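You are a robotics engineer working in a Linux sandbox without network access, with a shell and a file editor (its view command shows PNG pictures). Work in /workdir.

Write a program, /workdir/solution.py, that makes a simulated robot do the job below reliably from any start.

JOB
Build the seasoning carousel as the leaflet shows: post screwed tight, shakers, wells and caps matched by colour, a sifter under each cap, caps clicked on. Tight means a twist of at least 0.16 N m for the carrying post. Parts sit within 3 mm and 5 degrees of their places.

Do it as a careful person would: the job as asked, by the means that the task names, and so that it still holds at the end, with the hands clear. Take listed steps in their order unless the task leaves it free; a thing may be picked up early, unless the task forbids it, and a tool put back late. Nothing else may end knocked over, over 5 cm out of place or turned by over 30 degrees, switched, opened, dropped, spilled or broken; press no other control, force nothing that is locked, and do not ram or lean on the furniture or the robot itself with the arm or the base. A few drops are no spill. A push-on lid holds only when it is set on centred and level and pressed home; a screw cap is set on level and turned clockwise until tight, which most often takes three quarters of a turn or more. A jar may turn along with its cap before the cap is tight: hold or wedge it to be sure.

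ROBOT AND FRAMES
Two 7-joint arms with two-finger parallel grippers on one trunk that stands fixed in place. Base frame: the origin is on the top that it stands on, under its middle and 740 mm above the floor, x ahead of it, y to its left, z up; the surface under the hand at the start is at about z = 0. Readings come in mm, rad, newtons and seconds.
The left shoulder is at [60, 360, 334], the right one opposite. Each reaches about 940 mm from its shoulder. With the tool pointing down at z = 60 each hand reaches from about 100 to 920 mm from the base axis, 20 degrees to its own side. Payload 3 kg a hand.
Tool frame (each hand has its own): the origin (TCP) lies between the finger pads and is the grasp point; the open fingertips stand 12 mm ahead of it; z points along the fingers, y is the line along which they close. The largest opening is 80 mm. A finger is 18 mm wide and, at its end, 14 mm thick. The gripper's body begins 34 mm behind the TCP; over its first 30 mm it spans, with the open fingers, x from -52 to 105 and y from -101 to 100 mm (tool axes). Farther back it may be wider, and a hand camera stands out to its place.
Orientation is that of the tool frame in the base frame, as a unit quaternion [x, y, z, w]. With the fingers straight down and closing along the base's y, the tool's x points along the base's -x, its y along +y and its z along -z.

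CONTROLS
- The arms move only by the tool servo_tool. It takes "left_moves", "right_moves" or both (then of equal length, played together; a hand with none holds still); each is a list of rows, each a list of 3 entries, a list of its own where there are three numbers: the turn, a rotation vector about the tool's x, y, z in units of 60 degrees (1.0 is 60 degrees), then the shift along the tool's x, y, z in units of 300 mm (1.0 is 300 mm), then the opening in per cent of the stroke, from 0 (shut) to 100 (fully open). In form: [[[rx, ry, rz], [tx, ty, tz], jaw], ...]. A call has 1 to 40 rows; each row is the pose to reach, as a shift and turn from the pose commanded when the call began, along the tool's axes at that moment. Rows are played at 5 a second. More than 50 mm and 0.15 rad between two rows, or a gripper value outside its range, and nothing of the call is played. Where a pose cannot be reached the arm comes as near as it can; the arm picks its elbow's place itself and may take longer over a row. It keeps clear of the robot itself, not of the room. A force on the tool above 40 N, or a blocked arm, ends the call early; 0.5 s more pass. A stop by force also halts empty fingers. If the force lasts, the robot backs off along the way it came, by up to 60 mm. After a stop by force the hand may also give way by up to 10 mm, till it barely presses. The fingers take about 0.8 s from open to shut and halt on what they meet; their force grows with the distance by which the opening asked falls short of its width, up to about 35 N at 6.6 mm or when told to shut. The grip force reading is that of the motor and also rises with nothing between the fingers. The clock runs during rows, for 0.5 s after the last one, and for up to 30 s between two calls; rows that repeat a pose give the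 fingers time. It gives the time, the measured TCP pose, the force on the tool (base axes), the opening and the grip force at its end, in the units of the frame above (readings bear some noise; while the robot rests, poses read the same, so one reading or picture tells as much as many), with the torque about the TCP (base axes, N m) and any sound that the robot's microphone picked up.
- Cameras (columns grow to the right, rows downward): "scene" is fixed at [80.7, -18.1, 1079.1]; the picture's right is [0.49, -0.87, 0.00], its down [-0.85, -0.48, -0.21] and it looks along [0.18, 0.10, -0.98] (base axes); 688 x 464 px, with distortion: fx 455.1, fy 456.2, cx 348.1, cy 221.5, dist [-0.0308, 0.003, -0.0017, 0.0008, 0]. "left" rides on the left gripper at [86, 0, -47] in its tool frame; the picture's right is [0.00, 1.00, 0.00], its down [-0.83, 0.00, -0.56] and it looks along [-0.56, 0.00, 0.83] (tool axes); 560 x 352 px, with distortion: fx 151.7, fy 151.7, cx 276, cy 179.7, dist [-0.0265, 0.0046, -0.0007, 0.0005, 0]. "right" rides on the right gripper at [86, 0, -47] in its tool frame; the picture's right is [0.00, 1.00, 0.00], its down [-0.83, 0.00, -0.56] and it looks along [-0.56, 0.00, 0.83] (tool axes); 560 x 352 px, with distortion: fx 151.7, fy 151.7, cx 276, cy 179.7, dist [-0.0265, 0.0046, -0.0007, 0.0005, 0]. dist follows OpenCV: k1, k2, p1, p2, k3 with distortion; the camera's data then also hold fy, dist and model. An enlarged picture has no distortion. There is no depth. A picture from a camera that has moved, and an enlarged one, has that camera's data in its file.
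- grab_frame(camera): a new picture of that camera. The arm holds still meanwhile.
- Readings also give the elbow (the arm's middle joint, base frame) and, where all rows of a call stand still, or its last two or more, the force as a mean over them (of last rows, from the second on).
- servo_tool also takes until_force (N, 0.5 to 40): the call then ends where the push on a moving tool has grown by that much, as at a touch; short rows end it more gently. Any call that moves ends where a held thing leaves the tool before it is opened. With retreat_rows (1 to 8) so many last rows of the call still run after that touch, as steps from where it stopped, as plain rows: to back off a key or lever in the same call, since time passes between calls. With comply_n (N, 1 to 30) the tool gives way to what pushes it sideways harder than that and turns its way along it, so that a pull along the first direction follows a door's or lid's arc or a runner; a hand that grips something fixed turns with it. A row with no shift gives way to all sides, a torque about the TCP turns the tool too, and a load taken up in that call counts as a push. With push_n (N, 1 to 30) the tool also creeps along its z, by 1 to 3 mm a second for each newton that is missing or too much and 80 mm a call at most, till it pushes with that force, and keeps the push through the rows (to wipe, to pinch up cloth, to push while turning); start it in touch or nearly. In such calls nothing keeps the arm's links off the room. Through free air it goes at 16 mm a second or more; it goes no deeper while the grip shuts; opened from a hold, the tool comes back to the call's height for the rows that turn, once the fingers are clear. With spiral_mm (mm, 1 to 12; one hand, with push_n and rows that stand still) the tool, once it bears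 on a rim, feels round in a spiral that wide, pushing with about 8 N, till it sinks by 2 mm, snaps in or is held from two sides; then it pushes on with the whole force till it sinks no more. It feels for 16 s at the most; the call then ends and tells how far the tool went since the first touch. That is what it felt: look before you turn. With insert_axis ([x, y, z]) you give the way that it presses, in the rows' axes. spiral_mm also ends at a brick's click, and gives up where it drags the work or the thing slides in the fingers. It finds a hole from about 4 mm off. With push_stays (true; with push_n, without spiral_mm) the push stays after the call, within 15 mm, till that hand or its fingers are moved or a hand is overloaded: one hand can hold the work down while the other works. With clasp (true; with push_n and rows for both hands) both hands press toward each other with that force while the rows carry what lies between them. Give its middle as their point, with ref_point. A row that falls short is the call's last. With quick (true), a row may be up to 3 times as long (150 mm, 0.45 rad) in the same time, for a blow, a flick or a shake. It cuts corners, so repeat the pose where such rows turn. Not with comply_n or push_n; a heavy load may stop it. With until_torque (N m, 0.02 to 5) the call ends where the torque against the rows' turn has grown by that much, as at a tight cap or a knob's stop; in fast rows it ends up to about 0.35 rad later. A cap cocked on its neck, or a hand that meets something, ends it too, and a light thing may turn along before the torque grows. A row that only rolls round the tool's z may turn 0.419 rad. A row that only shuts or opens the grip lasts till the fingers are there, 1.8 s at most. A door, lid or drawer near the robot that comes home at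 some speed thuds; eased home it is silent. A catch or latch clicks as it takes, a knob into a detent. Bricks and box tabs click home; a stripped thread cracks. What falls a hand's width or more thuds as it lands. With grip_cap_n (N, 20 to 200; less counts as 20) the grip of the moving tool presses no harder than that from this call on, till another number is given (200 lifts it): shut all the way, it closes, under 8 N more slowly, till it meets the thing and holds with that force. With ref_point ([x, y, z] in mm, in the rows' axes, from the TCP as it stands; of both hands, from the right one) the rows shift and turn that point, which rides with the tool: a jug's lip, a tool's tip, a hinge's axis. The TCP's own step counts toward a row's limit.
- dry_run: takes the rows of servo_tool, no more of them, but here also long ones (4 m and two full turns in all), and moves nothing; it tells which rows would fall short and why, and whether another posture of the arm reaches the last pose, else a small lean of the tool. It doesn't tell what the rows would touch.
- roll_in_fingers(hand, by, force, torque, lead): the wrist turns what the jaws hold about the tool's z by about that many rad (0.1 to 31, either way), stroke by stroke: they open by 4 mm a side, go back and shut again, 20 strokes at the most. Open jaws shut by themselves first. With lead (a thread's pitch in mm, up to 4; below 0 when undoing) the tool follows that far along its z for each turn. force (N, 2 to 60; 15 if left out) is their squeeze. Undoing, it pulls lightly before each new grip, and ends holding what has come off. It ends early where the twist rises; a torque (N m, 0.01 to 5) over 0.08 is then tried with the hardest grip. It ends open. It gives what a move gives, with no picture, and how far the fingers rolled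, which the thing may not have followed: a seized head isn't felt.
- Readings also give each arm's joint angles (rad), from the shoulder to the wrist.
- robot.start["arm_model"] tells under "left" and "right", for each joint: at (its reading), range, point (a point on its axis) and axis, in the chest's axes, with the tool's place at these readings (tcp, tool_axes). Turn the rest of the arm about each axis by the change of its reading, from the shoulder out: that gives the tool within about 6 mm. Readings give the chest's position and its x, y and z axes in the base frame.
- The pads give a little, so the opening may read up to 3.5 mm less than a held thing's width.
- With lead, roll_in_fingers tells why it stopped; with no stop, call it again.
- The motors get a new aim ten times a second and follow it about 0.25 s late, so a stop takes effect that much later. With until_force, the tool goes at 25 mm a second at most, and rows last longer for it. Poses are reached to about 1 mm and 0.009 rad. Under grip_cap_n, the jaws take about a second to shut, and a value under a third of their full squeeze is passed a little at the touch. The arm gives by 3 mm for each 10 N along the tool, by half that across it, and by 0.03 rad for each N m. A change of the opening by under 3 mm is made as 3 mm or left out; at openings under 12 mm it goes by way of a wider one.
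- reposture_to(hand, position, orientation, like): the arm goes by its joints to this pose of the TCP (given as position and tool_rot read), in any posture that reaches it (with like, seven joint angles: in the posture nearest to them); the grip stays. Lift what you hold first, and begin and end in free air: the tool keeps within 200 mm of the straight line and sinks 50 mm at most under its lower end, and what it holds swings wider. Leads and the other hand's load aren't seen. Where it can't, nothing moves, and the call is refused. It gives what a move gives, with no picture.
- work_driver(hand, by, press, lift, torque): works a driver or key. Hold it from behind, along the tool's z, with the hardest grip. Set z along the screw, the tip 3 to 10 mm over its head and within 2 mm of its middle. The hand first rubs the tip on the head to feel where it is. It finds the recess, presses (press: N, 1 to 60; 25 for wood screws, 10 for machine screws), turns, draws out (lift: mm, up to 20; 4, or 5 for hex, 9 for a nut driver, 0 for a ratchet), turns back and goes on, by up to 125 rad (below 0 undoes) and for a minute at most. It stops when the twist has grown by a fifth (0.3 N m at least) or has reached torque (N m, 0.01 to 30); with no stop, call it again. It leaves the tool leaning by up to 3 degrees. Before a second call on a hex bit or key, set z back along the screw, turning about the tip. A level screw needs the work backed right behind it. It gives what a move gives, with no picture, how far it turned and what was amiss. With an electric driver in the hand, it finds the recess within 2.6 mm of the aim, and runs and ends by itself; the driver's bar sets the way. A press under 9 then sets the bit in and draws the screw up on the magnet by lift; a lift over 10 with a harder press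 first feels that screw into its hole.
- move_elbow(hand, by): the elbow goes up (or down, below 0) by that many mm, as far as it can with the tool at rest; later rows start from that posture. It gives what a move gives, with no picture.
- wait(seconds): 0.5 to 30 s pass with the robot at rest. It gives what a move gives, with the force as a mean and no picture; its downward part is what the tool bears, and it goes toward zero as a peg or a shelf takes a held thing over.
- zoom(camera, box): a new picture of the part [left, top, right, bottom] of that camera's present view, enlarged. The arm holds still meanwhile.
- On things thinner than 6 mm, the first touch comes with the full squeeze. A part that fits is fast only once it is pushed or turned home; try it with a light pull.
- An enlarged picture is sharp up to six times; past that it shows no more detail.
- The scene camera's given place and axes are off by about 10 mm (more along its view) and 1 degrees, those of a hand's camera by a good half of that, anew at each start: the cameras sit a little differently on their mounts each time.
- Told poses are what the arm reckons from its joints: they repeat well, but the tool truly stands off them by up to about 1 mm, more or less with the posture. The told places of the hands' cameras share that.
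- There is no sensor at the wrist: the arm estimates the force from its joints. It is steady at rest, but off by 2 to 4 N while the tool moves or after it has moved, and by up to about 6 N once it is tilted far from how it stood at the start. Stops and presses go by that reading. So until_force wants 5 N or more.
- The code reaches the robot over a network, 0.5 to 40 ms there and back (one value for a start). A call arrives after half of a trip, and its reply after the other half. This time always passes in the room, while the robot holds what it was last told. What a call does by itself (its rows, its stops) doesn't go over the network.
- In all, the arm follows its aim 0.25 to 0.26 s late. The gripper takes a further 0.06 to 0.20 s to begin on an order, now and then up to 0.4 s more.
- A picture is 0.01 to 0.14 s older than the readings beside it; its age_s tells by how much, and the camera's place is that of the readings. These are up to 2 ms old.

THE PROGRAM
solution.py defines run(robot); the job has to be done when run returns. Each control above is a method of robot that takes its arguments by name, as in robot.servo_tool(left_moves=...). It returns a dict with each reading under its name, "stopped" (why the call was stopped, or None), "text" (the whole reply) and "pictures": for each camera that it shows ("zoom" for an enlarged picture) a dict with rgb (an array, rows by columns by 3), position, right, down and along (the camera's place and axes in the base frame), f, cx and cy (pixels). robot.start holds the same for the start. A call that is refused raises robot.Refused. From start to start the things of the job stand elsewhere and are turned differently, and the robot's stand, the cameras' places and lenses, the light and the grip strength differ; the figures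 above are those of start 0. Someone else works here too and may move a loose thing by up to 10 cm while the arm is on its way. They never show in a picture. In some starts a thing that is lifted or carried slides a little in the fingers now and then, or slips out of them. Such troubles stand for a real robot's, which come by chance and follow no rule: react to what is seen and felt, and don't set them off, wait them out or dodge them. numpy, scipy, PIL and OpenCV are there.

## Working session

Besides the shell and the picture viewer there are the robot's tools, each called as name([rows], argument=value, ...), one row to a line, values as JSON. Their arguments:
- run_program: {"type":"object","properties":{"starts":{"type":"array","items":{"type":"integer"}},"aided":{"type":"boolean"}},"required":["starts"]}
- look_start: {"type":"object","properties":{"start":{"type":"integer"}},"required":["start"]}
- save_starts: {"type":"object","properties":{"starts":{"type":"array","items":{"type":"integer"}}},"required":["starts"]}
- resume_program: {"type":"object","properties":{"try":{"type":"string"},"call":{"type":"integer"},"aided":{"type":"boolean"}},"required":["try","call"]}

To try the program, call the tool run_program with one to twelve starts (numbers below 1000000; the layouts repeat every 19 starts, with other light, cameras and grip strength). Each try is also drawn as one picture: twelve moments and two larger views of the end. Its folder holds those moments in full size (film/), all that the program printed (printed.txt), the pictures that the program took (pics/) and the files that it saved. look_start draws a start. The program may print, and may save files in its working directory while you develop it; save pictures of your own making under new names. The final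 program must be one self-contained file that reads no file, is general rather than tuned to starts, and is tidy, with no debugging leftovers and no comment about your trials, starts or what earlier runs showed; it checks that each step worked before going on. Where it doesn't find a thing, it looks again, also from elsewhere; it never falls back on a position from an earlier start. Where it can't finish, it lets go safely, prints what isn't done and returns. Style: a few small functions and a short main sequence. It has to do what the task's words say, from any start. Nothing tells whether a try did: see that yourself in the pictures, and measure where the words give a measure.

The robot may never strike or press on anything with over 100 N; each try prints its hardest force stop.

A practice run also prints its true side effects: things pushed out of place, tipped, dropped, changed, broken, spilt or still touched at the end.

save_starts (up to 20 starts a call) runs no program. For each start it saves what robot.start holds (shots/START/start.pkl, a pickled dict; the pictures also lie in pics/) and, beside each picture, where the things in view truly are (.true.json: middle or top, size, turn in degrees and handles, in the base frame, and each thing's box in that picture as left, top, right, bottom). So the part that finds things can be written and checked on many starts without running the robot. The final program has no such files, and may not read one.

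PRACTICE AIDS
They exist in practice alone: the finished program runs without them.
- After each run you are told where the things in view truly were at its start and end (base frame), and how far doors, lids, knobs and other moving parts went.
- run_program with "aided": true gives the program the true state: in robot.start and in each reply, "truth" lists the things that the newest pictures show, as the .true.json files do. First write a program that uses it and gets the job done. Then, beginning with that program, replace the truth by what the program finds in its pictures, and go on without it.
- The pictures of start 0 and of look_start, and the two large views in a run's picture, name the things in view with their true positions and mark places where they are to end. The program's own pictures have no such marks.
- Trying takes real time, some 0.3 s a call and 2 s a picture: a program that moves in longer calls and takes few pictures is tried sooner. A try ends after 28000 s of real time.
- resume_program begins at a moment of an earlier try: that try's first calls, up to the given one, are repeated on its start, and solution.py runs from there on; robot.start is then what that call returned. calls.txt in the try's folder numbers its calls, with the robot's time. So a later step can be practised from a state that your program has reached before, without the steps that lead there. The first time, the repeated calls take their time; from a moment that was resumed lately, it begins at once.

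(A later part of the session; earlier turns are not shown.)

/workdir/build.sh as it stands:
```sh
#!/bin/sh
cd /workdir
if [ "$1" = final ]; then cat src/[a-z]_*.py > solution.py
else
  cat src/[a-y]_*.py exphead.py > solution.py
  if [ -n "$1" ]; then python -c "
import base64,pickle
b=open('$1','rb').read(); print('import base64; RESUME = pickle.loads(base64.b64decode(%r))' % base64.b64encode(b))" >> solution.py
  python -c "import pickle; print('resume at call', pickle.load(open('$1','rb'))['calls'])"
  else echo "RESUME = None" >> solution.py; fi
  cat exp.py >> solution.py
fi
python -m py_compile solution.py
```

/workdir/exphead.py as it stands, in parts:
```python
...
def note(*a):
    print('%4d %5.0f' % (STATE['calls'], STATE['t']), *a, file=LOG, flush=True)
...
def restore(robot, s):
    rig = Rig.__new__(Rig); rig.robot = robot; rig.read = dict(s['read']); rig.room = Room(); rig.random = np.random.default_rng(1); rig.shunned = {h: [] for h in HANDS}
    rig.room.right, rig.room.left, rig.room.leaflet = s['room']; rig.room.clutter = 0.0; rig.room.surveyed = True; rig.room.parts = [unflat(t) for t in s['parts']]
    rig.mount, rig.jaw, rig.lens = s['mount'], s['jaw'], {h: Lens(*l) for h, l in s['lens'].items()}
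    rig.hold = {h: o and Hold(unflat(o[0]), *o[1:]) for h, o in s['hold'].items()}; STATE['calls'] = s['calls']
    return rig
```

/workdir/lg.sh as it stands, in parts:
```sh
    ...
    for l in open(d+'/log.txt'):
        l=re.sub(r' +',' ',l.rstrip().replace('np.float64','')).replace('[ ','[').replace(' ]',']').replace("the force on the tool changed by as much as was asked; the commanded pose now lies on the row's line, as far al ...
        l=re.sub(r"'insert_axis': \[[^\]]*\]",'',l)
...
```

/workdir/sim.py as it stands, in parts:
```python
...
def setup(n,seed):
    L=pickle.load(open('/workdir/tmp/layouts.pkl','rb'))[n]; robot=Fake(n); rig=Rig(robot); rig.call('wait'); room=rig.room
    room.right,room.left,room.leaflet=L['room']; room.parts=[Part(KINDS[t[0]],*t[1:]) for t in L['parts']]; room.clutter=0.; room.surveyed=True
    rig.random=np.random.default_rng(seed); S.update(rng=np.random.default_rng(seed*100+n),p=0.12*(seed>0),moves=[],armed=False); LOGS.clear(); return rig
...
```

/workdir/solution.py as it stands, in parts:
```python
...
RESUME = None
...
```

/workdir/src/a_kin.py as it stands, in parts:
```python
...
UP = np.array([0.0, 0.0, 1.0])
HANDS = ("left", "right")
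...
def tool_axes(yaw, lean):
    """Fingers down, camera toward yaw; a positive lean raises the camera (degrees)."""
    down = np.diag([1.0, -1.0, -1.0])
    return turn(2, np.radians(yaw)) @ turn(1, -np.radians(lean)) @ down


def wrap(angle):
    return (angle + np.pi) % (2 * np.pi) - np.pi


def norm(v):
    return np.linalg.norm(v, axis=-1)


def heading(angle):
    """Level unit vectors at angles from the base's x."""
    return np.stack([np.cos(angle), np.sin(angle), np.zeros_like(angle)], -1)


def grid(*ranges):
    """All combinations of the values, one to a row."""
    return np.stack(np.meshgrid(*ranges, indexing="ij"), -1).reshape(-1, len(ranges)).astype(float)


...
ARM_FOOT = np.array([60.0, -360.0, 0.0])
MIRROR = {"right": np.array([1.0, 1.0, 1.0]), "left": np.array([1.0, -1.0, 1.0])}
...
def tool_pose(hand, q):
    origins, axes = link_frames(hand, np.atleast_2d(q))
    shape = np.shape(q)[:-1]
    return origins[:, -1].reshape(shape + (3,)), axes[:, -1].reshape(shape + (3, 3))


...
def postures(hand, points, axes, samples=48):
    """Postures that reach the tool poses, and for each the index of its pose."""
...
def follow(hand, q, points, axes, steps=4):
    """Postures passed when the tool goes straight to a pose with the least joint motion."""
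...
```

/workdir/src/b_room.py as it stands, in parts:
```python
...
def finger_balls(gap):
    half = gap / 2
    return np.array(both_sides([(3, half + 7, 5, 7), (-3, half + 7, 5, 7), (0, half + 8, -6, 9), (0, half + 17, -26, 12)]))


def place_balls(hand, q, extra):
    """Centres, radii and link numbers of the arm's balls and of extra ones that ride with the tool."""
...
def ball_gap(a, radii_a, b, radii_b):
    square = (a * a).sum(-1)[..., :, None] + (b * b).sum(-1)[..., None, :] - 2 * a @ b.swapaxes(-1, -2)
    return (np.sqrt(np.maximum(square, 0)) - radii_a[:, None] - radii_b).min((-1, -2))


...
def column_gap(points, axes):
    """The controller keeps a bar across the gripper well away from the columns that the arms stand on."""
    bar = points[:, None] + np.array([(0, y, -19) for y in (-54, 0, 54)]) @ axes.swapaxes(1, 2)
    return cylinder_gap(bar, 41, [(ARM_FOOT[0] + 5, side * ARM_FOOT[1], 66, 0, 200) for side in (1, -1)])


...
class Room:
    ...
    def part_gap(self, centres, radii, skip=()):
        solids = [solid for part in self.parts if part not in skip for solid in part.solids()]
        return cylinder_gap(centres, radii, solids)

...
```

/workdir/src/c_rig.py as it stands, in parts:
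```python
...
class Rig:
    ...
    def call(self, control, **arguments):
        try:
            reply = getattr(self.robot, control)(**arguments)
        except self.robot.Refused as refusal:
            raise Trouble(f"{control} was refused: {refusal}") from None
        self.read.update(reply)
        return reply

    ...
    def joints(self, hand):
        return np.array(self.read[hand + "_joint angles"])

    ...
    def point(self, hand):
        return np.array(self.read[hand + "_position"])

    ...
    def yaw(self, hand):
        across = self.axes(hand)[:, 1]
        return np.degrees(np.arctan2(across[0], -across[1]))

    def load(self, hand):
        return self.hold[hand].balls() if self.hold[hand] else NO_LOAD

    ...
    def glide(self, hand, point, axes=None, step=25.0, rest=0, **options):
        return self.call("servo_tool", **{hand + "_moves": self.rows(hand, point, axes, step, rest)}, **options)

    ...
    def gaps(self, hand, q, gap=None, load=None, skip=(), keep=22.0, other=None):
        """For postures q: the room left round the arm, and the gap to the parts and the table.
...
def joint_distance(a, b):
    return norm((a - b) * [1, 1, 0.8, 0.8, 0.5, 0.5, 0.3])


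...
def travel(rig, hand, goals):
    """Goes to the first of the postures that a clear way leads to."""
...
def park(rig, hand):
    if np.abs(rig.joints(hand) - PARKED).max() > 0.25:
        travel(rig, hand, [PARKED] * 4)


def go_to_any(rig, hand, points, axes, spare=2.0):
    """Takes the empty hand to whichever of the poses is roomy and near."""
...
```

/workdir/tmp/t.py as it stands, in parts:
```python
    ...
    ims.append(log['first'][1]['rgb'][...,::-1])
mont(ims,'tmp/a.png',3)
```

```bash
cd /workdir && cat > tmp/col.py <<'E'
import sys; sys.path[:0]=['.','tmp']
from sim import *
import re
P=pickle.load(open('runs/023_start8/probe.pkl','rb'))
D=[]
for q,goal,axes,n,text in P:
    m=re.search(r'\(row (\d+): ([^;]*); short by ([\d.]+) mm',text)
    if not m or 'body' not in m.group(2): continue
    row,short=int(m.group(1)),float(m.group(3)); p0,r0=tool_pose('left',q)
    if row==1: continue
    L=norm(goal-p0); s=row/n-short/L
    p=p0+s*(goal-p0); r=Rotation.from_rotvec(s*Rotation.from_matrix(axes@r0.T).as_rotvec()).as_matrix()@r0
    qq=follow('left',q[None],p[None],r[None],8)[0,-1]
    c,rr,l=place_balls('left',qq[None],finger_balls(52))
    b=lambda a,b: ball_gap(c[:,a],rr[a],c[:,b],rr[b])[0]
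    D.append((p,r,qq,column_gap(p[None],r[None])[0],b(l<=2,(l==5)|(l==6)),b((l>=1)&(l<=4),l>=8),b(l==0,l>=8)))
pickle.dump(D,open('tmp/col.pkl','wb'))
for p,r,qq,g,a,b,c in D[::7]:
    d=p-ARM_FOOT*MIRROR['left']; print('az %.0f rad %.0f z %.0f lean %.0f yawrel %.0f | col %.0f wrist %.0f hand-arm %.0f hand-foot %.0f'%(np.degrees(np.arctan2(d[1],d[0])),norm(d[:2]),d[2],np.degrees(np.arcsin(r[2,0])),np.degrees(wrap(np.arctan2(r[0,1],-r[1,1])-np.arctan2(d[1],d[0]))),g,a,b,c))
for run,n,p in [('024_start1',None,None)]:
    for f in sorted(glob.glob('runs/024_start1/ov/*yellow_cap.pkl'))+['runs/024_start2/ov/116_red_cap.pkl']:
        pic,eye,ax,_=pickle.load(open(f,'rb')); y=np.array(pic['right']); yaw=np.degrees(np.arctan2(y[0],-y[1])); print(f,yaw,pic['along'])
E
python tmp/col.py
```

```text
az -76 rad 194 z 114 lean 0 yawrel 8 | col 85 wrist 17 hand-arm 42 hand-foot 80
az -74 rad 182 z 115 lean 1 yawrel 2 | col 73 wrist 9 hand-arm 36 hand-foot 68
az -91 rad 187 z 115 lean 1 yawrel 18 | col 69 wrist 10 hand-arm 36 hand-foot 73
az -88 rad 180 z 116 lean -1 yawrel 21 | col 60 wrist 8 hand-arm 32 hand-foot 69
az -5 rad 180 z 109 lean -1 yawrel -168 | col 65 wrist 13 hand-arm 14 hand-foot 20
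az -5 rad 178 z 116 lean -1 yawrel -169 | col 64 wrist 17 hand-arm 13 hand-foot 22
az 59 rad 183 z 115 lean -0 yawrel -9 | col 72 wrist 15 hand-arm 38 hand-foot 71
az 61 rad 150 z 102 lean 2 yawrel -17 | col 33 wrist -9 hand-arm 33 hand-foot 33
az -43 rad 196 z 112 lean -0 yawrel -123 | col 42 wrist 18 hand-arm 37 hand-foot 50
az -42 rad 192 z 102 lean 1 yawrel -126 | col 40 wrist 16 hand-arm 40 hand-foot 48
az 7 rad 194 z 106 lean 1 yawrel -158 | col 69 wrist 17 hand-arm 36 hand-foot 39
az 5 rad 191 z 116 lean -1 yawrel -160 | col 67 wrist 16 hand-arm 31 hand-foot 37
az 69 rad 150 z 110 lean 0 yawrel 6 | col 41 wrist -9 hand-arm 24 hand-foot 38
az 73 rad 178 z 112 lean 0 yawrel -2 | col 70 wrist 13 hand-arm 40 hand-foot 66
az 26 rad 157 z 107 lean 43 yawrel 124 | col 15 wrist 12 hand-arm 52 hand-foot 45
az 21 rad 156 z 83 lean 44 yawrel 122 | col 11 wrist 5 hand-arm 54 hand-foot 37
az -36 rad 140 z 74 lean 46 yawrel -145 | col 19 wrist 41 hand-arm 52 hand-foot 46
az -40 rad 154 z 108 lean 45 yawrel -131 | col 18 wrist 35 hand-arm 61 hand-foot 53
az -81 rad 171 z 104 lean 30 yawrel -178 | col 73 wrist 51 hand-arm 48 hand-foot 67
az -83 rad 164 z 87 lean 32 yawrel 178 | col 67 wrist 51 hand-arm 47 hand-foot 56
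az -21 rad 140 z 93 lean 58 yawrel 149 | col 26 wrist 90 hand-arm 68 hand-foot 48
az -14 rad 156 z 105 lean 61 yawrel 124 | col 18 wrist 83 hand-arm 63 hand-foot 52
az 28 rad 193 z 112 lean 0 yawrel -163 | col 74 wrist 17 hand-arm 32 hand-foot 37
az 25 rad 191 z 115 lean -0 yawrel -162 | col 71 wrist 17 hand-arm 30 hand-foot 37
az 51 rad 183 z 112 lean 0 yawrel -45 | col 38 wrist 7 hand-arm 30 hand-foot 53
az 50 rad 187 z 111 lean 1 yawrel -44 | col 43 wrist 9 hand-arm 34 hand-foot 59
az 85 rad 196 z 111 lean -0 yawrel -31 | col 66 wrist 20 hand-arm 45 hand-foot 84
az 87 rad 200 z 110 lean 1 yawrel -33 | col 68 wrist 18 hand-arm 47 hand-foot 86
az 33 rad 183 z 120 lean 1 yawrel 37 | col 45 wrist 11 hand-arm 28 hand-foot 67
az 29 rad 177 z 117 lean 1 yawrel 48 | col 31 wrist 11 hand-arm 20 hand-foot 46
az 84 rad 125 z 68 lean 57 yawrel -145 | col 14 wrist 84 hand-arm 53 hand-foot 28
az 85 rad 119 z 62 lean 60 yawrel -158 | col 23 wrist 89 hand-arm 53 hand-foot 24
az 36 rad 198 z 116 lean 1 yawrel -55 | col 45 wrist 19 hand-arm 36 hand-foot 55
az 32 rad 197 z 113 lean -0 yawrel -51 | col 47 wrist 20 hand-arm 40 hand-foot 59
az 22 rad 119 z 58 lean 60 yawrel -160 | col 18 wrist 98 hand-arm 54 hand-foot 34
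az 25 rad 125 z 67 lean 59 yawrel -152 | col 17 wrist 96 hand-arm 57 hand-foot 36
az 5 rad 196 z 97 lean 1 yawrel -43 | col 52 wrist 17 hand-arm 48 hand-foot 65
az 2 rad 195 z 103 lean -1 yawrel -49 | col 46 wrist 18 hand-arm 42 hand-foot 57
az -66 rad 195 z 113 lean 0 yawrel 14 | col 79 wrist 18 hand-arm 44 hand-foot 81
az -63 rad 193 z 102 lean -1 yawrel 15 | col 76 wrist 17 hand-arm 49 hand-foot 77
az 96 rad 174 z 113 lean 0 yawrel 45 | col 36 wrist 9 hand-arm 34 hand-foot 47
az 94 rad 177 z 114 lean 0 yawrel 47 | col 37 wrist 11 hand-arm 33 hand-foot 47
az -13 rad 156 z 79 lean 29 yawrel -157 | col 41 wrist 46 hand-arm 37 hand-foot 43
az -8 rad 158 z 103 lean 30 yawrel -157 | col 43 wrist 48 hand-arm 40 hand-foot 59
az -23 rad 150 z 94 lean 61 yawrel -132 | col 18 wrist 94 hand-arm 75 hand-foot 50
az -13 rad 137 z 110 lean 61 yawrel -145 | col 20 wrist 92 hand-arm 64 hand-foot 44
az 27 rad 106 z 66 lean 43 yawrel -172 | col 7 wrist 42 hand-arm 7 hand-foot 15
az -2 rad 121 z 54 lean 44 yawrel -169 | col 22 wrist 68 hand-arm 24 hand-foot 24
az -7 rad 116 z 97 lean 58 yawrel -169 | col 20 wrist 85 hand-arm 48 hand-foot 36
az 3 rad 117 z 53 lean 59 yawrel 171 | col 21 wrist 92 hand-arm 49 hand-foot 38
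az -30 rad 196 z 108 lean 0 yawrel 133 | col 50 wrist 18 hand-arm 44 hand-foot 62
az -30 rad 197 z 114 lean -1 yawrel 138 | col 55 wrist 19 hand-arm 44 hand-foot 67
az -36 rad 119 z 40 lean 58 yawrel -169 | col 23 wrist 99 hand-arm 50 hand-foot 38
az -25 rad 117 z 103 lean 62 yawrel -170 | col 22 wrist 91 hand-arm 38 hand-foot 38
az -7 rad 153 z 110 lean 32 yawrel -168 | col 50 wrist 30 hand-arm 23 hand-foot 60
az -6 rad 164 z 103 lean 28 yawrel -178 | col 61 wrist 27 hand-arm 33 hand-foot 57
az 59 rad 116 z 73 lean 59 yawrel -155 | col 14 wrist 86 hand-arm 49 hand-foot 28
az 68 rad 151 z 88 lean 31 yawrel -177 | col 52 wrist 23 hand-arm 31 hand-foot 42
az 66 rad 156 z 108 lean 30 yawrel -176 | col 56 wrist 27 hand-arm 27 hand-foot 57
az -54 rad 147 z 74 lean 32 yawrel -137 | col 15 wrist 22 hand-arm 42 hand-foot 46
az 7 rad 136 z 87 lean 58 yawrel -143 | col 16 wrist 98 hand-arm 53 hand-foot 41
az 4 rad 143 z 102 lean 61 yawrel -136 | col 16 wrist 101 hand-arm 57 hand-foot 46
runs/024_start1/ov/008_yellow_cap.pkl -157.63357848443977 [-0.17 -0.07 -0.98]
runs/024_start1/ov/009_yellow_cap.pkl -157.43037980334157 [-0.18 -0.07 -0.98]
runs/024_start1/ov/010_yellow_cap.pkl -157.5974255929745 [-0.17 -0.07 -0.98]
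runs/024_start1/ov/011_yellow_cap.pkl -157.30168818078673 [-0.17 -0.07 -0.98]
runs/024_start2/ov/116_red_cap.pkl 7.515889455625432 [-0.75 -0.1  -0.65]
```

```bash
cd /workdir && cat > exp.py <<'E'

def run(robot):
    rig = restore(robot, RESUME)
    R = np.random.default_rng(3); out = []; hand = 'left'; foot = ARM_FOOT
    park(rig, 'right')
    for k in range(40):
        az = R.uniform(-0.5, 1.7); lean = [-15, 0, 15, 30, 45, 52][k % 6]
        yaws = np.degrees(az) + (180 if lean > 0 else 0 if lean < 0 else R.choice([0, 90, 180, 270])) + R.uniform(-25, 25, 6)
        p = foot + R.uniform(210, 250) * heading(np.array(az)) + 150 * UP
        try: go_to_any(rig, hand, np.tile(p, (6, 1)), tool_axes(yaws, lean))
        except Trouble: continue
        for j in range(16):
            a = az + R.uniform(-.3, .3); z = R.uniform(12, 90); jaw = R.choice([44, 60, 80])
            axes = tool_axes(rig.yaw(hand) + R.uniform(-20, 20), lean); now = rig.axes(hand)
            swing = Rotation.from_matrix(now.T @ axes).as_rotvec(); rads = np.linspace(200, 95, 36)
            rows = [[(swing * 3 / np.pi).tolist(), (now.T @ (foot + r * heading(np.array(a)) + z * UP - rig.point(hand)) / 300).tolist(), jaw / .8] for r in rads]
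            r = rig.call('dry_run', left_moves=rows)
            out.append((rig.joints(hand), a, z, jaw, axes, r['text']))
        pickle.dump(out, open('probe.pkl', 'wb'))
E
./build.sh runs/024_start1/state01.pkl
```

```text
resume at call 129
```

resume_program(try="024_start1", call=129, aided=true)

```text
start 1: the program ran to its end; ended at 361 s after 568 calls; force stops 0; side effects: none; picture: runs/025_start1/film.png
truly, at the start (base frame, mm): thrust bearing middle [301.0, -636.0, 5.0], turned -70.0 degrees; turntable middle [380.0, -425.0, 15.0], turned -70.0 degrees; salt shaker middle [406.0, 31.0, 34.0], turned -76.0 degrees; sifter middle [300.0, -86.0, 8.0], turned -66.0 degrees; sugar shaker middle [361.0, 238.0, 34.0], turned -125.0 degrees; sifter middle [178.0, -30.0, 8.0], turned -106.0 degrees; chilli shaker middle [402.0, -73.0, 34.0], turned -110.0 degrees; sifter middle [133.0, 64.0, 8.0], turned -81.0 degrees; pepper shaker middle [286.0, 82.0, 34.0], turned -97.0 degrees; sifter middle [287.0, 151.0, 8.0], turned -94.0 degrees; cumin shaker middle [328.0, 8.0, 34.0], turned -117.0 degrees; sifter middle [152.0, 190.0, 8.0], turned -68.0 degrees; carrying post middle [372.0, -633.0, 54.0], turned -79.0 degrees; shaker cap middle [157.0, -567.0, 11.0], turned -90.0 degrees; shaker cap middle [181.0, -323.0, 11.0], turned -111.0 degrees; shaker cap middle [211.0, -417.0, 11.0], turned -114.0 degrees
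truly, at the end (base frame, mm): thrust bearing middle [300.0, -211.0, 21.0], turned 27.0 degrees; turntable middle [380.0, -425.0, 15.0], turned -70.0 degrees; salt shaker middle [406.0, 31.0, 34.0], turned -76.0 degrees; sifter middle [300.0, -86.0, 8.0], turned -66.0 degrees; sugar shaker middle [361.0, 238.0, 34.0], turned -125.0 degrees; sifter middle [178.0, -30.0, 8.0], turned -106.0 degrees; chilli shaker middle [402.0, -73.0, 34.0], turned -110.0 degrees; sifter middle [133.0, 64.0, 8.0], turned -81.0 degrees; pepper shaker middle [286.0, 82.0, 34.0], turned -97.0 degrees; sifter middle [287.0, 151.0, 8.0], turned -94.0 degrees; cumin shaker middle [328.0, 8.0, 34.0], turned -117.0 degrees; sifter middle [152.0, 190.0, 8.0], turned -68.0 degrees; carrying post middle [372.0, -633.0, 54.0], turned -79.0 degrees; shaker cap middle [157.0, -567.0, 11.0], turned -90.0 degrees; shaker cap middle [181.0, -323.0, 11.0], turned -111.0 degrees; shaker cap middle [211.0, -417.0, 11.0], turned -114.0 degrees
```

```bash
cd /workdir && cat > tmp/col2.py <<'E'
import sys; sys.path[:0]=['.','tmp']
from sim import *
import re, collections
P=pickle.load(open('runs/025_start1/probe.pkl','rb')); rads = np.linspace(200, 95, 36)
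D=[]; why=collections.Counter()
for q,a,z,jaw,axes,text in P:
    m=re.search(r'\(row (\d+): ([^;]*); short by ([\d.]+) mm',text)
    why[m and m.group(2)]+=1
    if not m or 'body' not in m.group(2): continue
    row,short=int(m.group(1)),float(m.group(3))
    if row==1: continue
    rad=rads[row-1]; p=ARM_FOOT+rad*heading(np.array(a))+z*UP
    D.append((p,axes,jaw,rad,short,a,q))
print(why); pickle.dump(D,open('tmp/col2.pkl','wb'))
rows=[(round(np.degrees(np.arcsin(r[2,0]))),np.degrees(wrap(np.arctan2(r[0,1],-r[1,1])-a+(np.pi if r[2,0]>.1 else 0))),np.degrees(a),p[2],jaw,rad,short,column_gap(p[None],r[None])[0]) for p,r,jaw,rad,short,a,q in D]
for lean in (-15,0,15,30,45,52):
    X=[x for x in rows if x[0]==lean]; X.sort(key=lambda x:x[3])
    for x in X[::max(1,len(X)//12)]: print('lean %d yawrel %.0f az %.0f z %.0f jaw %d rad %.0f short %.0f col %.0f'%x)
E
python tmp/col2.py
```

```text
Counter({"the arm would meet the robot's body": 378, 'the arm would meet the other arm': 89, 'the arm is stretched': 12, 'joint 2, 7 at its end (1 is at the shoulder)': 1})
lean -15 yawrel 21 az 42 z 12 jaw 80 rad 143 short 4 col 30
lean -15 yawrel 8 az 39 z 16 jaw 80 rad 140 short 6 col 34
lean -15 yawrel -41 az 67 z 23 jaw 80 rad 143 short 4 col 9
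lean -15 yawrel -39 az 50 z 29 jaw 44 rad 140 short 5 col 8
lean -15 yawrel -15 az 21 z 36 jaw 60 rad 140 short 5 col 29
lean -15 yawrel -47 az 49 z 37 jaw 60 rad 152 short 6 col 12
lean -15 yawrel 8 az 36 z 46 jaw 80 rad 140 short 5 col 34
lean -15 yawrel 10 az 49 z 53 jaw 44 rad 140 short 5 col 35
lean -15 yawrel 38 az 31 z 60 jaw 44 rad 140 short 5 col 10
lean -15 yawrel 35 az 18 z 63 jaw 60 rad 140 short 4 col 12
lean -15 yawrel 28 az 39 z 68 jaw 80 rad 143 short 4 col 22
lean -15 yawrel 24 az 20 z 72 jaw 44 rad 140 short 6 col 22
lean -15 yawrel 49 az 23 z 80 jaw 80 rad 158 short 5 col 16
lean -15 yawrel -11 az 26 z 86 jaw 44 rad 143 short 3 col 36
lean 0 yawrel 116 az 55 z 13 jaw 44 rad 194 short 3 col 37
lean 0 yawrel 126 az 46 z 15 jaw 60 rad 179 short 5 col 28
lean 0 yawrel 114 az 61 z 21 jaw 60 rad 194 short 5 col 36
lean 0 yawrel 2 az 15 z 22 jaw 44 rad 152 short 4 col 40
lean 0 yawrel -6 az 15 z 26 jaw 80 rad 152 short 5 col 40
lean 0 yawrel 2 az 24 z 27 jaw 60 rad 152 short 5 col 40
lean 0 yawrel 6 az 72 z 29 jaw 44 rad 152 short 5 col 43
lean 0 yawrel -6 az 3 z 33 jaw 80 rad 149 short 6 col 37
lean 0 yawrel -24 az 12 z 35 jaw 80 rad 152 short 6 col 27
lean 0 yawrel -29 az 30 z 43 jaw 60 rad 152 short 6 col 22
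lean 0 yawrel 0 az -6 z 54 jaw 80 rad 149 short 5 col 37
lean 0 yawrel 136 az 26 z 56 jaw 44 rad 161 short 5 col 17
lean 0 yawrel 20 az 54 z 61 jaw 44 rad 155 short 4 col 37
lean 0 yawrel 32 az 50 z 64 jaw 80 rad 152 short 5 col 23
lean 0 yawrel 153 az 7 z 71 jaw 80 rad 194 short 5 col 64
lean 0 yawrel 10 az 47 z 88 jaw 80 rad 155 short 4 col 45
lean 15 yawrel -34 az 16 z 14 jaw 44 rad 173 short 3 col 42
lean 15 yawrel 18 az 78 z 16 jaw 44 rad 185 short 5 col 74
lean 15 yawrel -4 az 84 z 20 jaw 60 rad 188 short 3 col 85
lean 15 yawrel -21 az 76 z 24 jaw 80 rad 182 short 5 col 66
lean 15 yawrel -11 az 47 z 29 jaw 60 rad 188 short 5 col 79
lean 15 yawrel -29 az 106 z 34 jaw 44 rad 182 short 6 col 60
lean 15 yawrel -35 az 99 z 43 jaw 44 rad 170 short 5 col 42
lean 15 yawrel 40 az 57 z 47 jaw 80 rad 164 short 4 col 32
lean 15 yawrel -3 az -7 z 50 jaw 80 rad 185 short 3 col 78
lean 15 yawrel 1 az 41 z 56 jaw 60 rad 188 short 4 col 82
lean 15 yawrel -36 az 16 z 60 jaw 60 rad 167 short 5 col 35
lean 15 yawrel -26 az -4 z 62 jaw 80 rad 176 short 4 col 53
lean 15 yawrel -19 az -1 z 69 jaw 44 rad 179 short 4 col 62
lean 15 yawrel -3 az 82 z 76 jaw 80 rad 179 short 5 col 76
lean 30 yawrel 39 az 72 z 12 jaw 80 rad 185 short 4 col 58
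lean 30 yawrel -4 az 56 z 16 jaw 44 rad 161 short 5 col 61
lean 30 yawrel -42 az 62 z 19 jaw 80 rad 149 short 3 col 18
lean 30 yawrel -38 az 66 z 21 jaw 44 rad 149 short 6 col 22
lean 30 yawrel 33 az 38 z 28 jaw 60 rad 152 short 6 col 30
lean 30 yawrel -3 az 87 z 32 jaw 44 rad 158 short 5 col 60
lean 30 yawrel -10 az 89 z 36 jaw 60 rad 158 short 6 col 59
lean 30 yawrel -20 az 69 z 39 jaw 60 rad 161 short 3 col 50
lean 30 yawrel -24 az 68 z 46 jaw 60 rad 158 short 5 col 44
lean 30 yawrel 3 az 45 z 49 jaw 44 rad 158 short 6 col 57
lean 30 yawrel -21 az 66 z 54 jaw 44 rad 158 short 6 col 47
lean 30 yawrel -11 az 63 z 63 jaw 44 rad 149 short 6 col 47
lean 45 yawrel 7 az 34 z 13 jaw 60 rad 134 short 5 col 36
lean 45 yawrel -13 az 61 z 18 jaw 60 rad 134 short 6 col 35
lean 45 yawrel -22 az 59 z 23 jaw 44 rad 134 short 6 col 27
lean 45 yawrel 41 az -17 z 31 jaw 80 rad 137 short 4 col 10
lean 45 yawrel 35 az 4 z 40 jaw 80 rad 137 short 4 col 16
lean 45 yawrel 18 az 6 z 44 jaw 80 rad 134 short 4 col 30
lean 45 yawrel 49 az -10 z 47 jaw 80 rad 146 short 4 col 11
lean 45 yawrel 46 az 3 z 51 jaw 80 rad 146 short 4 col 14
lean 45 yawrel -9 az 11 z 54 jaw 60 rad 110 short 5 col 11
lean 45 yawrel -35 az 62 z 58 jaw 80 rad 140 short 3 col 20
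lean 45 yawrel 28 az 4 z 61 jaw 44 rad 131 short 4 col 18
lean 45 yawrel 40 az -1 z 64 jaw 60 rad 140 short 5 col 14
lean 45 yawrel 34 az 7 z 68 jaw 44 rad 137 short 3 col 18
lean 45 yawrel 26 az -8 z 74 jaw 60 rad 128 short 4 col 17
lean 45 yawrel -6 az 51 z 84 jaw 44 rad 113 short 4 col 16
lean 52 yawrel -16 az 70 z 13 jaw 60 rad 122 short 6 col 23
lean 52 yawrel -3 az 26 z 20 jaw 44 rad 119 short 5 col 22
lean 52 yawrel -31 az 59 z 26 jaw 80 rad 125 short 4 col 12
lean 52 yawrel -19 az 15 z 29 jaw 60 rad 122 short 4 col 20
lean 52 yawrel 17 az 20 z 35 jaw 60 rad 122 short 5 col 23
lean 52 yawrel -30 az 56 z 44 jaw 80 rad 134 short 4 col 20
lean 52 yawrel -9 az 66 z 53 jaw 60 rad 116 short 4 col 22
lean 52 yawrel 7 az 49 z 61 jaw 80 rad 113 short 4 col 18
lean 52 yawrel -20 az 45 z 66 jaw 80 rad 122 short 6 col 18
lean 52 yawrel 1 az 20 z 72 jaw 80 rad 110 short 4 col 13
lean 52 yawrel -40 az 62 z 77 jaw 80 rad 143 short 4 col 19
lean 52 yawrel 29 az -0 z 81 jaw 80 rad 131 short 5 col 18
lean 52 yawrel 16 az 9 z 88 jaw 60 rad 119 short 6 col 20
```

```bash
cd /workdir && cat > tmp/col3.py <<'E'
import sys; sys.path[:0]=['.','tmp']
from sim import *
A=pickle.load(open('tmp/col2.pkl','rb')); B=pickle.load(open('tmp/col.pkl','rb'))
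P=[(p+short*heading(np.array(a))-ARM_FOOT,r) for p,r,jaw,rad,short,a,q in A]
P2=[(p-ARM_FOOT*MIRROR['left'],r) for p,r,qq,g,a,b,c in B if a>30]
p=np.array([x[0] for x in P+P2]); r=np.array([x[1] for x in P+P2]); print(len(P),len(P2))
def terms(v):
    cx,yb,zb,rb,xc,zc,rc,top,xd,zd,rd=v
    def g(pt,R,top=1e3):
        c=p+np.array(pt)@r.swapaxes(1,2); side=np.hypot(c[:,0]-cx,c[:,1]); return np.hypot(side,np.maximum(c[:,2]-top,0))-R
    return np.array([np.minimum.reduce([g((0,y,zb),rb) for y in np.linspace(-yb,yb,7)]),g((xc,0,zc),rc,top),g((xd,0,zd),rd)])
f=lambda v: terms(v).min(0)
best=None
for seed in range(12):
    R=np.random.default_rng(seed); v0=np.array([5,54,-19,124,90,-69,118,150,-30,-70,120.])+R.normal(0,6,11)
    s=least_squares(f,v0,loss='soft_l1',f_scale=2)
    if best is None or s.cost<best.cost: best=s
print(best.x.round(0),best.cost); e=f(best.x); T=terms(best.x); print(np.percentile(e,[0,2,10,50,90,98,100]),np.bincount(T.argmin(0)))
for k in np.argsort(-np.abs(e))[:45:2]:
    a=np.arctan2(p[k,1],p[k,0]); print('%d lean %.0f yawrel %.0f az %.0f z %.0f rad %.0f'%(k>=len(P),np.degrees(np.arcsin(r[k,2,0])),np.degrees(wrap(np.arctan2(r[k,0,1],-r[k,1,1])-a)),np.degrees(a),p[k,2],norm(p[k,:2])),T[:,k].round())
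E
python tmp/col3.py
```

```text
339 163
[ -0.  50. -23. 135.  91. -77. 125. 234.  -2. -47. 156.] 2898.844583852707
[-33.35 -18.67  -8.25   0.1    4.55   8.98  35.4 ] [220 218  64]
0 lean 30 yawrel -141 az 72 z 12 rad 189 [37. 35. 53.]
1 lean 42 yawrel -173 az 13 z 84 rad 108 [-12. -33. -16.]
1 lean 46 yawrel -174 az 19 z 65 rad 105 [-13. -27. -16.]
1 lean 44 yawrel -175 az 8 z 56 rad 115 [ -4. -22.  -7.]
0 lean 45 yawrel 173 az 11 z 85 rad 113 [ -6. -21.  -8.]
1 lean 46 yawrel -177 az 15 z 53 rad 112 [ -6. -20.  -9.]
0 lean 45 yawrel 171 az 11 z 54 rad 115 [ -5. -19.  -7.]
1 lean 33 yawrel -156 az -12 z 62 rad 137 [  3. -19.   6.]
0 lean 0 yawrel 137 az 96 z 22 rad 194 [29. 16. 39.]
1 lean 44 yawrel -169 az -2 z 54 rad 121 [ -0. -16.  -2.]
0 lean 0 yawrel 124 az 51 z 55 rad 188 [14. 33. 33.]
0 lean 45 yawrel -168 az 7 z 62 rad 120 [ -1. -14.  -2.]
0 lean 45 yawrel -167 az 4 z 64 rad 121 [ -0. -13.  -1.]
1 lean 57 yawrel -167 az 69 z 59 rad 106 [-12.  -4. -10.]
0 lean 45 yawrel -168 az 18 z 73 rad 122 [  1. -12.   0.]
1 lean 58 yawrel -141 az 80 z 102 rad 129 [-11.  18.   7.]
1 lean 56 yawrel -154 az 64 z 73 rad 116 [-11.   4.  -3.]
1 lean 60 yawrel -166 az 66 z 67 rad 107 [-11.   3.  -8.]
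0 lean 45 yawrel -165 az 8 z 60 rad 123 [  0. -11.   1.]
1 lean 28 yawrel -173 az -80 z 109 rad 178 [53. 11. 46.]
1 lean 59 yawrel -155 az 59 z 73 rad 116 [-10.   8.  -2.]
1 lean 29 yawrel -165 az -5 z 83 rad 154 [ 26. -10.  22.]
1 lean 32 yawrel -154 az -1 z 60 rad 145 [  9. -10.  14.]
```

```bash
cd /workdir && cat > tmp/col3.py <<'E'
import sys; sys.path[:0]=['.','tmp']
from sim import *
A=pickle.load(open('tmp/col2.pkl','rb')); B=pickle.load(open('tmp/col.pkl','rb'))
P=[(p+short*heading(np.array(a))-ARM_FOOT,r) for p,r,jaw,rad,short,a,q in A]
p=np.array([x[0] for x in P]); r=np.array([x[1] for x in P]); print(len(P))
import matplotlib; matplotlib.use('Agg'); import matplotlib.pyplot as plt
fig,ax=plt.subplots(2,3,figsize=(15,9)); lean=np.degrees(np.arcsin(r[:,2,0])); az=np.arctan2(p[:,1],p[:,0]); rel=np.degrees(wrap(np.arctan2(r[:,0,1],-r[:,1,1])-az+np.pi*(lean>5)))
for a,l in zip(ax.ravel(),(-15,0,15,30,45,52)):
    m=abs(lean-l)<2; s=a.scatter(rel[m],norm(p[m,:2]),c=p[m,2],cmap='jet',vmin=10,vmax=90); a.set_title(l); a.grid()
    for k in np.flatnonzero(m): a.annotate('%d'%np.degrees(az[k]),(rel[k],norm(p[k,:2])),fontsize=7)
plt.colorbar(s); plt.tight_layout(); plt.savefig('tmp/a.png',dpi=80)
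E
python tmp/col3.py
```

```text
339Traceback (most recent call last):
  File "/workdir/tmp/col3.py", line 6, in <module>
    import matplotlib; matplotlib.use('Agg'); import matplotlib.pyplot as plt
    ^^^^^^^^^^^^^^^^^
ModuleNotFoundError: No module named 'matplotlib'
```

```bash
cd /workdir && cat > tmp/col3.py <<'E'
import sys; sys.path[:0]=['.','tmp']
from sim import *
A=pickle.load(open('tmp/col2.pkl','rb'))
P=[(p+short*heading(np.array(a))-ARM_FOOT,r) for p,r,jaw,rad,short,a,q in A]
p=np.array([x[0] for x in P]); r=np.array([x[1] for x in P])
lean=np.degrees(np.arcsin(r[:,2,0])); az=np.arctan2(p[:,1],p[:,0]); rel=np.degrees(wrap(np.arctan2(r[:,0,1],-r[:,1,1])-az+np.pi*(lean>5)))
ims=[]
for l in (-15,0,15,30,45,52):
    im=np.full((360,400,3),255,np.uint8); m=abs(lean-l)<2; rel2=np.where(abs(rel)>90,180-abs(rel),rel)
    for y in range(100,201,20): cv2.line(im,(0,int(350-(y-100)*3.3)),(400,int(350-(y-100)*3.3)),(220,)*3); cv2.putText(im,str(y),(0,int(350-(y-100)*3.3)),0,.4,0)
    cv2.line(im,(200,0),(200,360),(220,)*3); cv2.putText(im,str(l),(360,20),0,.6,0)
    for k in np.flatnonzero(m):
        c=cv2.applyColorMap(np.uint8([[p[k,2]*2.8]]),cv2.COLORMAP_JET)[0,0].tolist(); cv2.circle(im,(int(200+rel2[k]*3),int(350-(norm(p[k,:2])-100)*3.3)),3,c,-1)
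    ims.append(im)
cv2.imwrite('tmp/a.png',np.vstack([np.hstack(ims[:3]),np.hstack(ims[3:])]))
E
python tmp/col3.py
```

```text
(no output)
```

View /workdir/tmp/a.png

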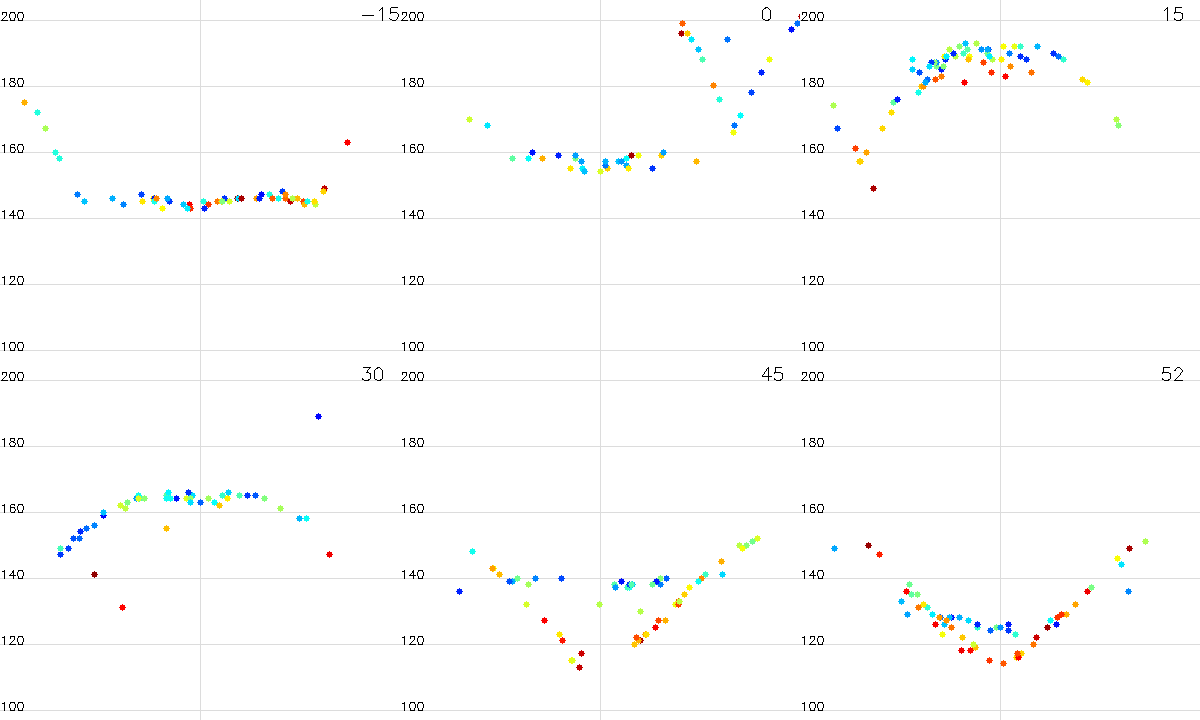

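```bash
cd /workdir && cat > tmp/col4.py <<'E'
import sys; sys.path[:0]=['.','tmp']
from sim import *
A=pickle.load(open('tmp/col2.pkl','rb'))
P=[(p+short*heading(np.array(a))-ARM_FOOT,r) for p,r,jaw,rad,short,a,q in A]
p=np.array([x[0] for x in P]); r=np.array([x[1] for x in P])
def terms(v):
    y1,z1,r1,y2,z2,r2,xc,zc,rc,xd,zd,rd=v
    def g(pt,R,top=1e3):
        c=p+np.array(pt)@r.swapaxes(1,2); side=np.hypot(c[:,0],c[:,1]); return side-R+3*np.maximum(c[:,2]-top,0)
    return np.array([np.minimum.reduce([g((0,y,z1),r1) for y in (-y1,0,y1)]),np.minimum.reduce([g((0,y,z2),r2) for y in (-y2,y2)]),g((xc,0,zc),rc,157),g((xd,0,zd),rd)])
f=lambda v: terms(v).min(0)
best=None
for seed in range(16):
    R=np.random.default_rng(seed); v0=np.array([40,-10,120,78,-45,125,90,-69,123,-35,-37,122.])+R.normal(0,5,12)
    s=least_squares(f,v0,loss='soft_l1',f_scale=1.5)
    if best is None or s.cost<best.cost: best=s
print(best.x.round(0),best.cost); e=f(best.x); T=terms(best.x); print(np.percentile(e,[0,2,10,50,90,98,100]),np.bincount(T.argmin(0)))
for k in np.argsort(-np.abs(e))[:12]:
    a=np.arctan2(p[k,1],p[k,0]); print('lean %.0f yawrel %.0f az %.0f z %.0f rad %.0f'%(np.degrees(np.arcsin(r[k,2,0])),np.degrees(wrap(np.arctan2(r[k,0,1],-r[k,1,1])-a)),np.degrees(a),p[k,2],norm(p[k,:2])),T[:,k].round())
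L=pickle.load(open('tmp/layouts.pkl','rb')); out=[]
for n in range(19):
    for t in L[n]['parts']:
        d=min(norm(t[1]-ARM_FOOT*MIRROR[h]) for h in HANDS)
        if d<135: out.append((round(d),n,t[0],*t[1][:2].round()))
print(sorted(out))
E
python tmp/col4.py | sed 's/np.float64//g'
```

```text
[ 47.  -0. 120.  86. -53. 125.  89. -64. 123.  -5. -47. 152.] 597.0922288586156
[-12.82  -5.62  -2.79   0.1    2.47   7.14  34.26] [ 87  24 156  72]
lean 30 yawrel -141 az 72 z 12 rad 189 [44. 50. 34. 59.]
lean 0 yawrel 137 az 96 z 22 rad 194 [46. 25. 19. 46.]
lean 15 yawrel 168 az 95 z 80 rad 181 [58. 72. 16. 46.]
lean 15 yawrel -178 az 73 z 79 rad 183 [63. 87. 14. 48.]
lean 45 yawrel 133 az 59 z 14 rad 136 [-13.   5.   2.  11.]
lean 52 yawrel -137 az -2 z 24 rad 136 [-10.  16.  10.  16.]
lean 30 yawrel -173 az 51 z 62 rad 162 [42. 74. 10. 38.]
lean 15 yawrel 151 az 106 z 34 rad 188 [50. 52.  9. 51.]
lean 0 yawrel -37 az 45 z 32 rad 168 [ 25.   9. 122.  12.]
lean 45 yawrel 171 az 11 z 54 rad 115 [-5. 40. -9. -0.]
lean 52 yawrel 149 az 59 z 26 rad 129 [-7. 28.  3. 13.]
lean 45 yawrel 173 az 11 z 85 rad 113 [-7. 41. 82. -2.]
[(111, 5, 'sifter', (127.0), (449.0)), (114, 11, 'sifter', (117.0), (459.0)), (115, 1, 'cap', (114.0), (-462.0)), (117, 6, 'sifter', (170.0), (321.0)), (117, 17, 'cap', (143.0), (-443.0)), (118, 18, 'sifter', (140.0), (447.0)), (119, 10, 'sifter', (160.0), (296.0)), (119, 14, 'sifter', (151.0), (283.0)), (121, 15, 'sifter', (173.0), (317.0)), (122, 10, 'sifter', (141.0), (451.0)), (122, 10, 'sifter', (181.0), (379.0)), (124, 4, 'sifter', (107.0), (475.0)), (127, 1, 'cap', (181.0), (-323.0)), (127, 6, 'cap', (109.0), (-243.0)), (127, 15, 'cap', (108.0), (-478.0)), (128, 0, 'sifter', (113.0), (244.0)), (129, 7, 'sifter', (163.0), (283.0)), (130, 8, 'sifter',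 (144.0), (261.0)), (130, 13, 'cap', (144.0), (-261.0))]
```

```bash
cd /workdir && cat > exp.py <<'E'

def run(robot):
    rig = restore(robot, RESUME); hand = 'left'
    park(rig, 'right')
    for lean in (45, 52, 57, 62, 70):
        P = grid(np.arange(200, 520, 30), np.arange(-100, 340, 30), np.arange(0, 360, 30))
        pts = np.c_[P[:, :2], np.full(len(P), 45)]; ax = tool_axes(P[:, 2], lean)
        q, idx = postures(hand, pts, ax, 8); k = rig.random.permutation(len(q))[:4000]; q, idx = q[k], idx[k]
        arm, parts = rig.gaps(hand, q, 52)
        c, r, l = place_balls(hand, q, finger_balls(52)); low = (c[:, (l >= 3) & (l < 8), 2] - r[(l >= 3) & (l < 8)]).min(1)
        c[..., 2] -= 30; pg = rig.room.part_gap(c[:, l >= 5], r[l >= 5])
        good = np.flatnonzero((arm > 10) & (pg > 8) & (low > 60)); note(lean, len(good))
        k = good[np.argmin(joint_distance(rig.joints(hand), q[good]))]
        q1 = follow(hand, q[k:k + 1], pts[idx[k]][None] + 80 * UP, ax[idx[k]][None], 4)[:, -1]
        travel(rig, hand, [q1[0]] * 3); rig.jaw[hand] = 52
        rig.glide(hand, pts[idx[k]], ax[idx[k]], 5.0, until_force=12)
        r = rig.glide(hand, pts[idx[k]] - 40 * UP, ax[idx[k]], 1.0, until_force=5)
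        note('lean', lean, rig.point(hand), r[hand + '_ft_force'], r[hand + '_ft_torque'], 'yaw', rig.yaw(hand), r['stopped'])
        rig.glide(hand, pts[idx[k]] + 80 * UP, step=8.0)
E
./build.sh runs/024_start1/state01.pkl
```

```text
resume at call 129
```

resume_program(try="024_start1", call=129, aided=true)

```text
start 1: the program ran to its end; ended at 266 s after 22 calls; force stops 0; side effects: none; picture: runs/026_start1/film.png
truly, at the start (base frame, mm): thrust bearing middle [301.0, -636.0, 5.0], turned -70.0 degrees; turntable middle [380.0, -425.0, 15.0], turned -70.0 degrees; salt shaker middle [406.0, 31.0, 34.0], turned -76.0 degrees; sifter middle [300.0, -86.0, 8.0], turned -66.0 degrees; sugar shaker middle [361.0, 238.0, 34.0], turned -125.0 degrees; sifter middle [178.0, -30.0, 8.0], turned -106.0 degrees; chilli shaker middle [402.0, -73.0, 34.0], turned -110.0 degrees; sifter middle [133.0, 64.0, 8.0], turned -81.0 degrees; pepper shaker middle [286.0, 82.0, 34.0], turned -97.0 degrees; sifter middle [287.0, 151.0, 8.0], turned -94.0 degrees; cumin shaker middle [328.0, 8.0, 34.0], turned -117.0 degrees; sifter middle [152.0, 190.0, 8.0], turned -68.0 degrees; carrying post middle [372.0, -633.0, 54.0], turned -79.0 degrees; shaker cap middle [157.0, -567.0, 11.0], turned -90.0 degrees; shaker cap middle [181.0, -323.0, 11.0], turned -111.0 degrees; shaker cap middle [211.0, -417.0, 11.0], turned -114.0 degrees
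truly, at the end (base frame, mm): thrust bearing middle [300.0, -211.0, 21.0], turned 27.0 degrees; turntable middle [380.0, -425.0, 15.0], turned -70.0 degrees; salt shaker middle [406.0, 31.0, 34.0], turned -76.0 degrees; sifter middle [300.0, -86.0, 8.0], turned -66.0 degrees; sugar shaker middle [361.0, 238.0, 34.0], turned -125.0 degrees; sifter middle [178.0, -30.0, 8.0], turned -106.0 degrees; chilli shaker middle [402.0, -73.0, 34.0], turned -110.0 degrees; sifter middle [133.0, 64.0, 8.0], turned -81.0 degrees; pepper shaker middle [286.0, 82.0, 34.0], turned -97.0 degrees; sifter middle [287.0, 151.0, 8.0], turned -94.0 degrees; cumin shaker middle [328.0, 8.0, 34.0], turned -117.0 degrees; sifter middle [152.0, 190.0, 8.0], turned -68.0 degrees; carrying post middle [372.0, -633.0, 54.0], turned -79.0 degrees; shaker cap middle [157.0, -567.0, 11.0], turned -90.0 degrees; shaker cap middle [181.0, -323.0, 11.0], turned -111.0 degrees; shaker cap middle [211.0, -417.0, 11.0], turned -114.0 degrees
```

```bash
cd /workdir && cut -c1-150 runs/026_start1/log.txt
```

```text
 131   192 45 290
 134   205     servo_tool left {'until_force': 5} [200.7 230.   15.2] F [0.4 0.2 0.4] T [-0.09  0.01 -0.26] w 52.1 stopped in row 33 (left hand): the 
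 134   205 lean 45 [200.7 230.   15.2] [0.4, 0.2, 0.4] [-0.09, 0.01, -0.26] yaw 180.0 stopped in row 33 (left hand): the force on the tool changed by 
 135   209 52 220
 138   221     servo_tool left {'until_force': 5} [200.1 289.9  14.6] F [1.  0.9 2.3] T [-0.02 -0.29 -0.16] w 52.1 stopped in row 33 (left hand): the 
 138   221 lean 52 [200.1 289.9  14.6] [1.0, 0.9, 2.3] [-0.02, -0.29, -0.16] yaw 150.0258092090273 stopped in row 33 (left hand): the force on the too
 139   225 57 191
 142   237     servo_tool left {'until_force': 5} [380.2 289.9  18.8] F [0.1 0.8 1.2] T [-0.11  0.04 -0.23] w 52.1 stopped in row 29 (left hand): the 
 142   237 lean 57 [380.2 289.9  18.8] [0.1, 0.8, 1.2] [-0.11, 0.04, -0.23] yaw -149.6374591120424 stopped in row 29 (left hand): the force on the too
 143   241 62 112
 146   251     servo_tool left {'until_force': 5} [410.6 229.6  24.7] F [1.6 1.1 1.2] T [-0.22 -0.1  -0.32] w 52.1 stopped in row 23 (left hand): the 
 146   251 lean 62 [410.6 229.6  24.7] [1.6, 1.1, 1.2] [-0.22, -0.1, -0.32] yaw -179.82336237559335 stopped in row 23 (left hand): the force on the to
 147   255 70 78
 150   263     servo_tool left {'until_force': 5} [409.9 199.9  33.7] F [2.2 0.  2.4] T [-0.05 -0.21 -0.25] w 52.1 stopped in row 13 (left hand): the 
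 150   263 lean 70 [409.9 199.9  33.7] [2.2, 0.0, 2.4] [-0.05, -0.21, -0.25] yaw 179.61496654122848 stopped in row 13 (left hand): the force on the to
```

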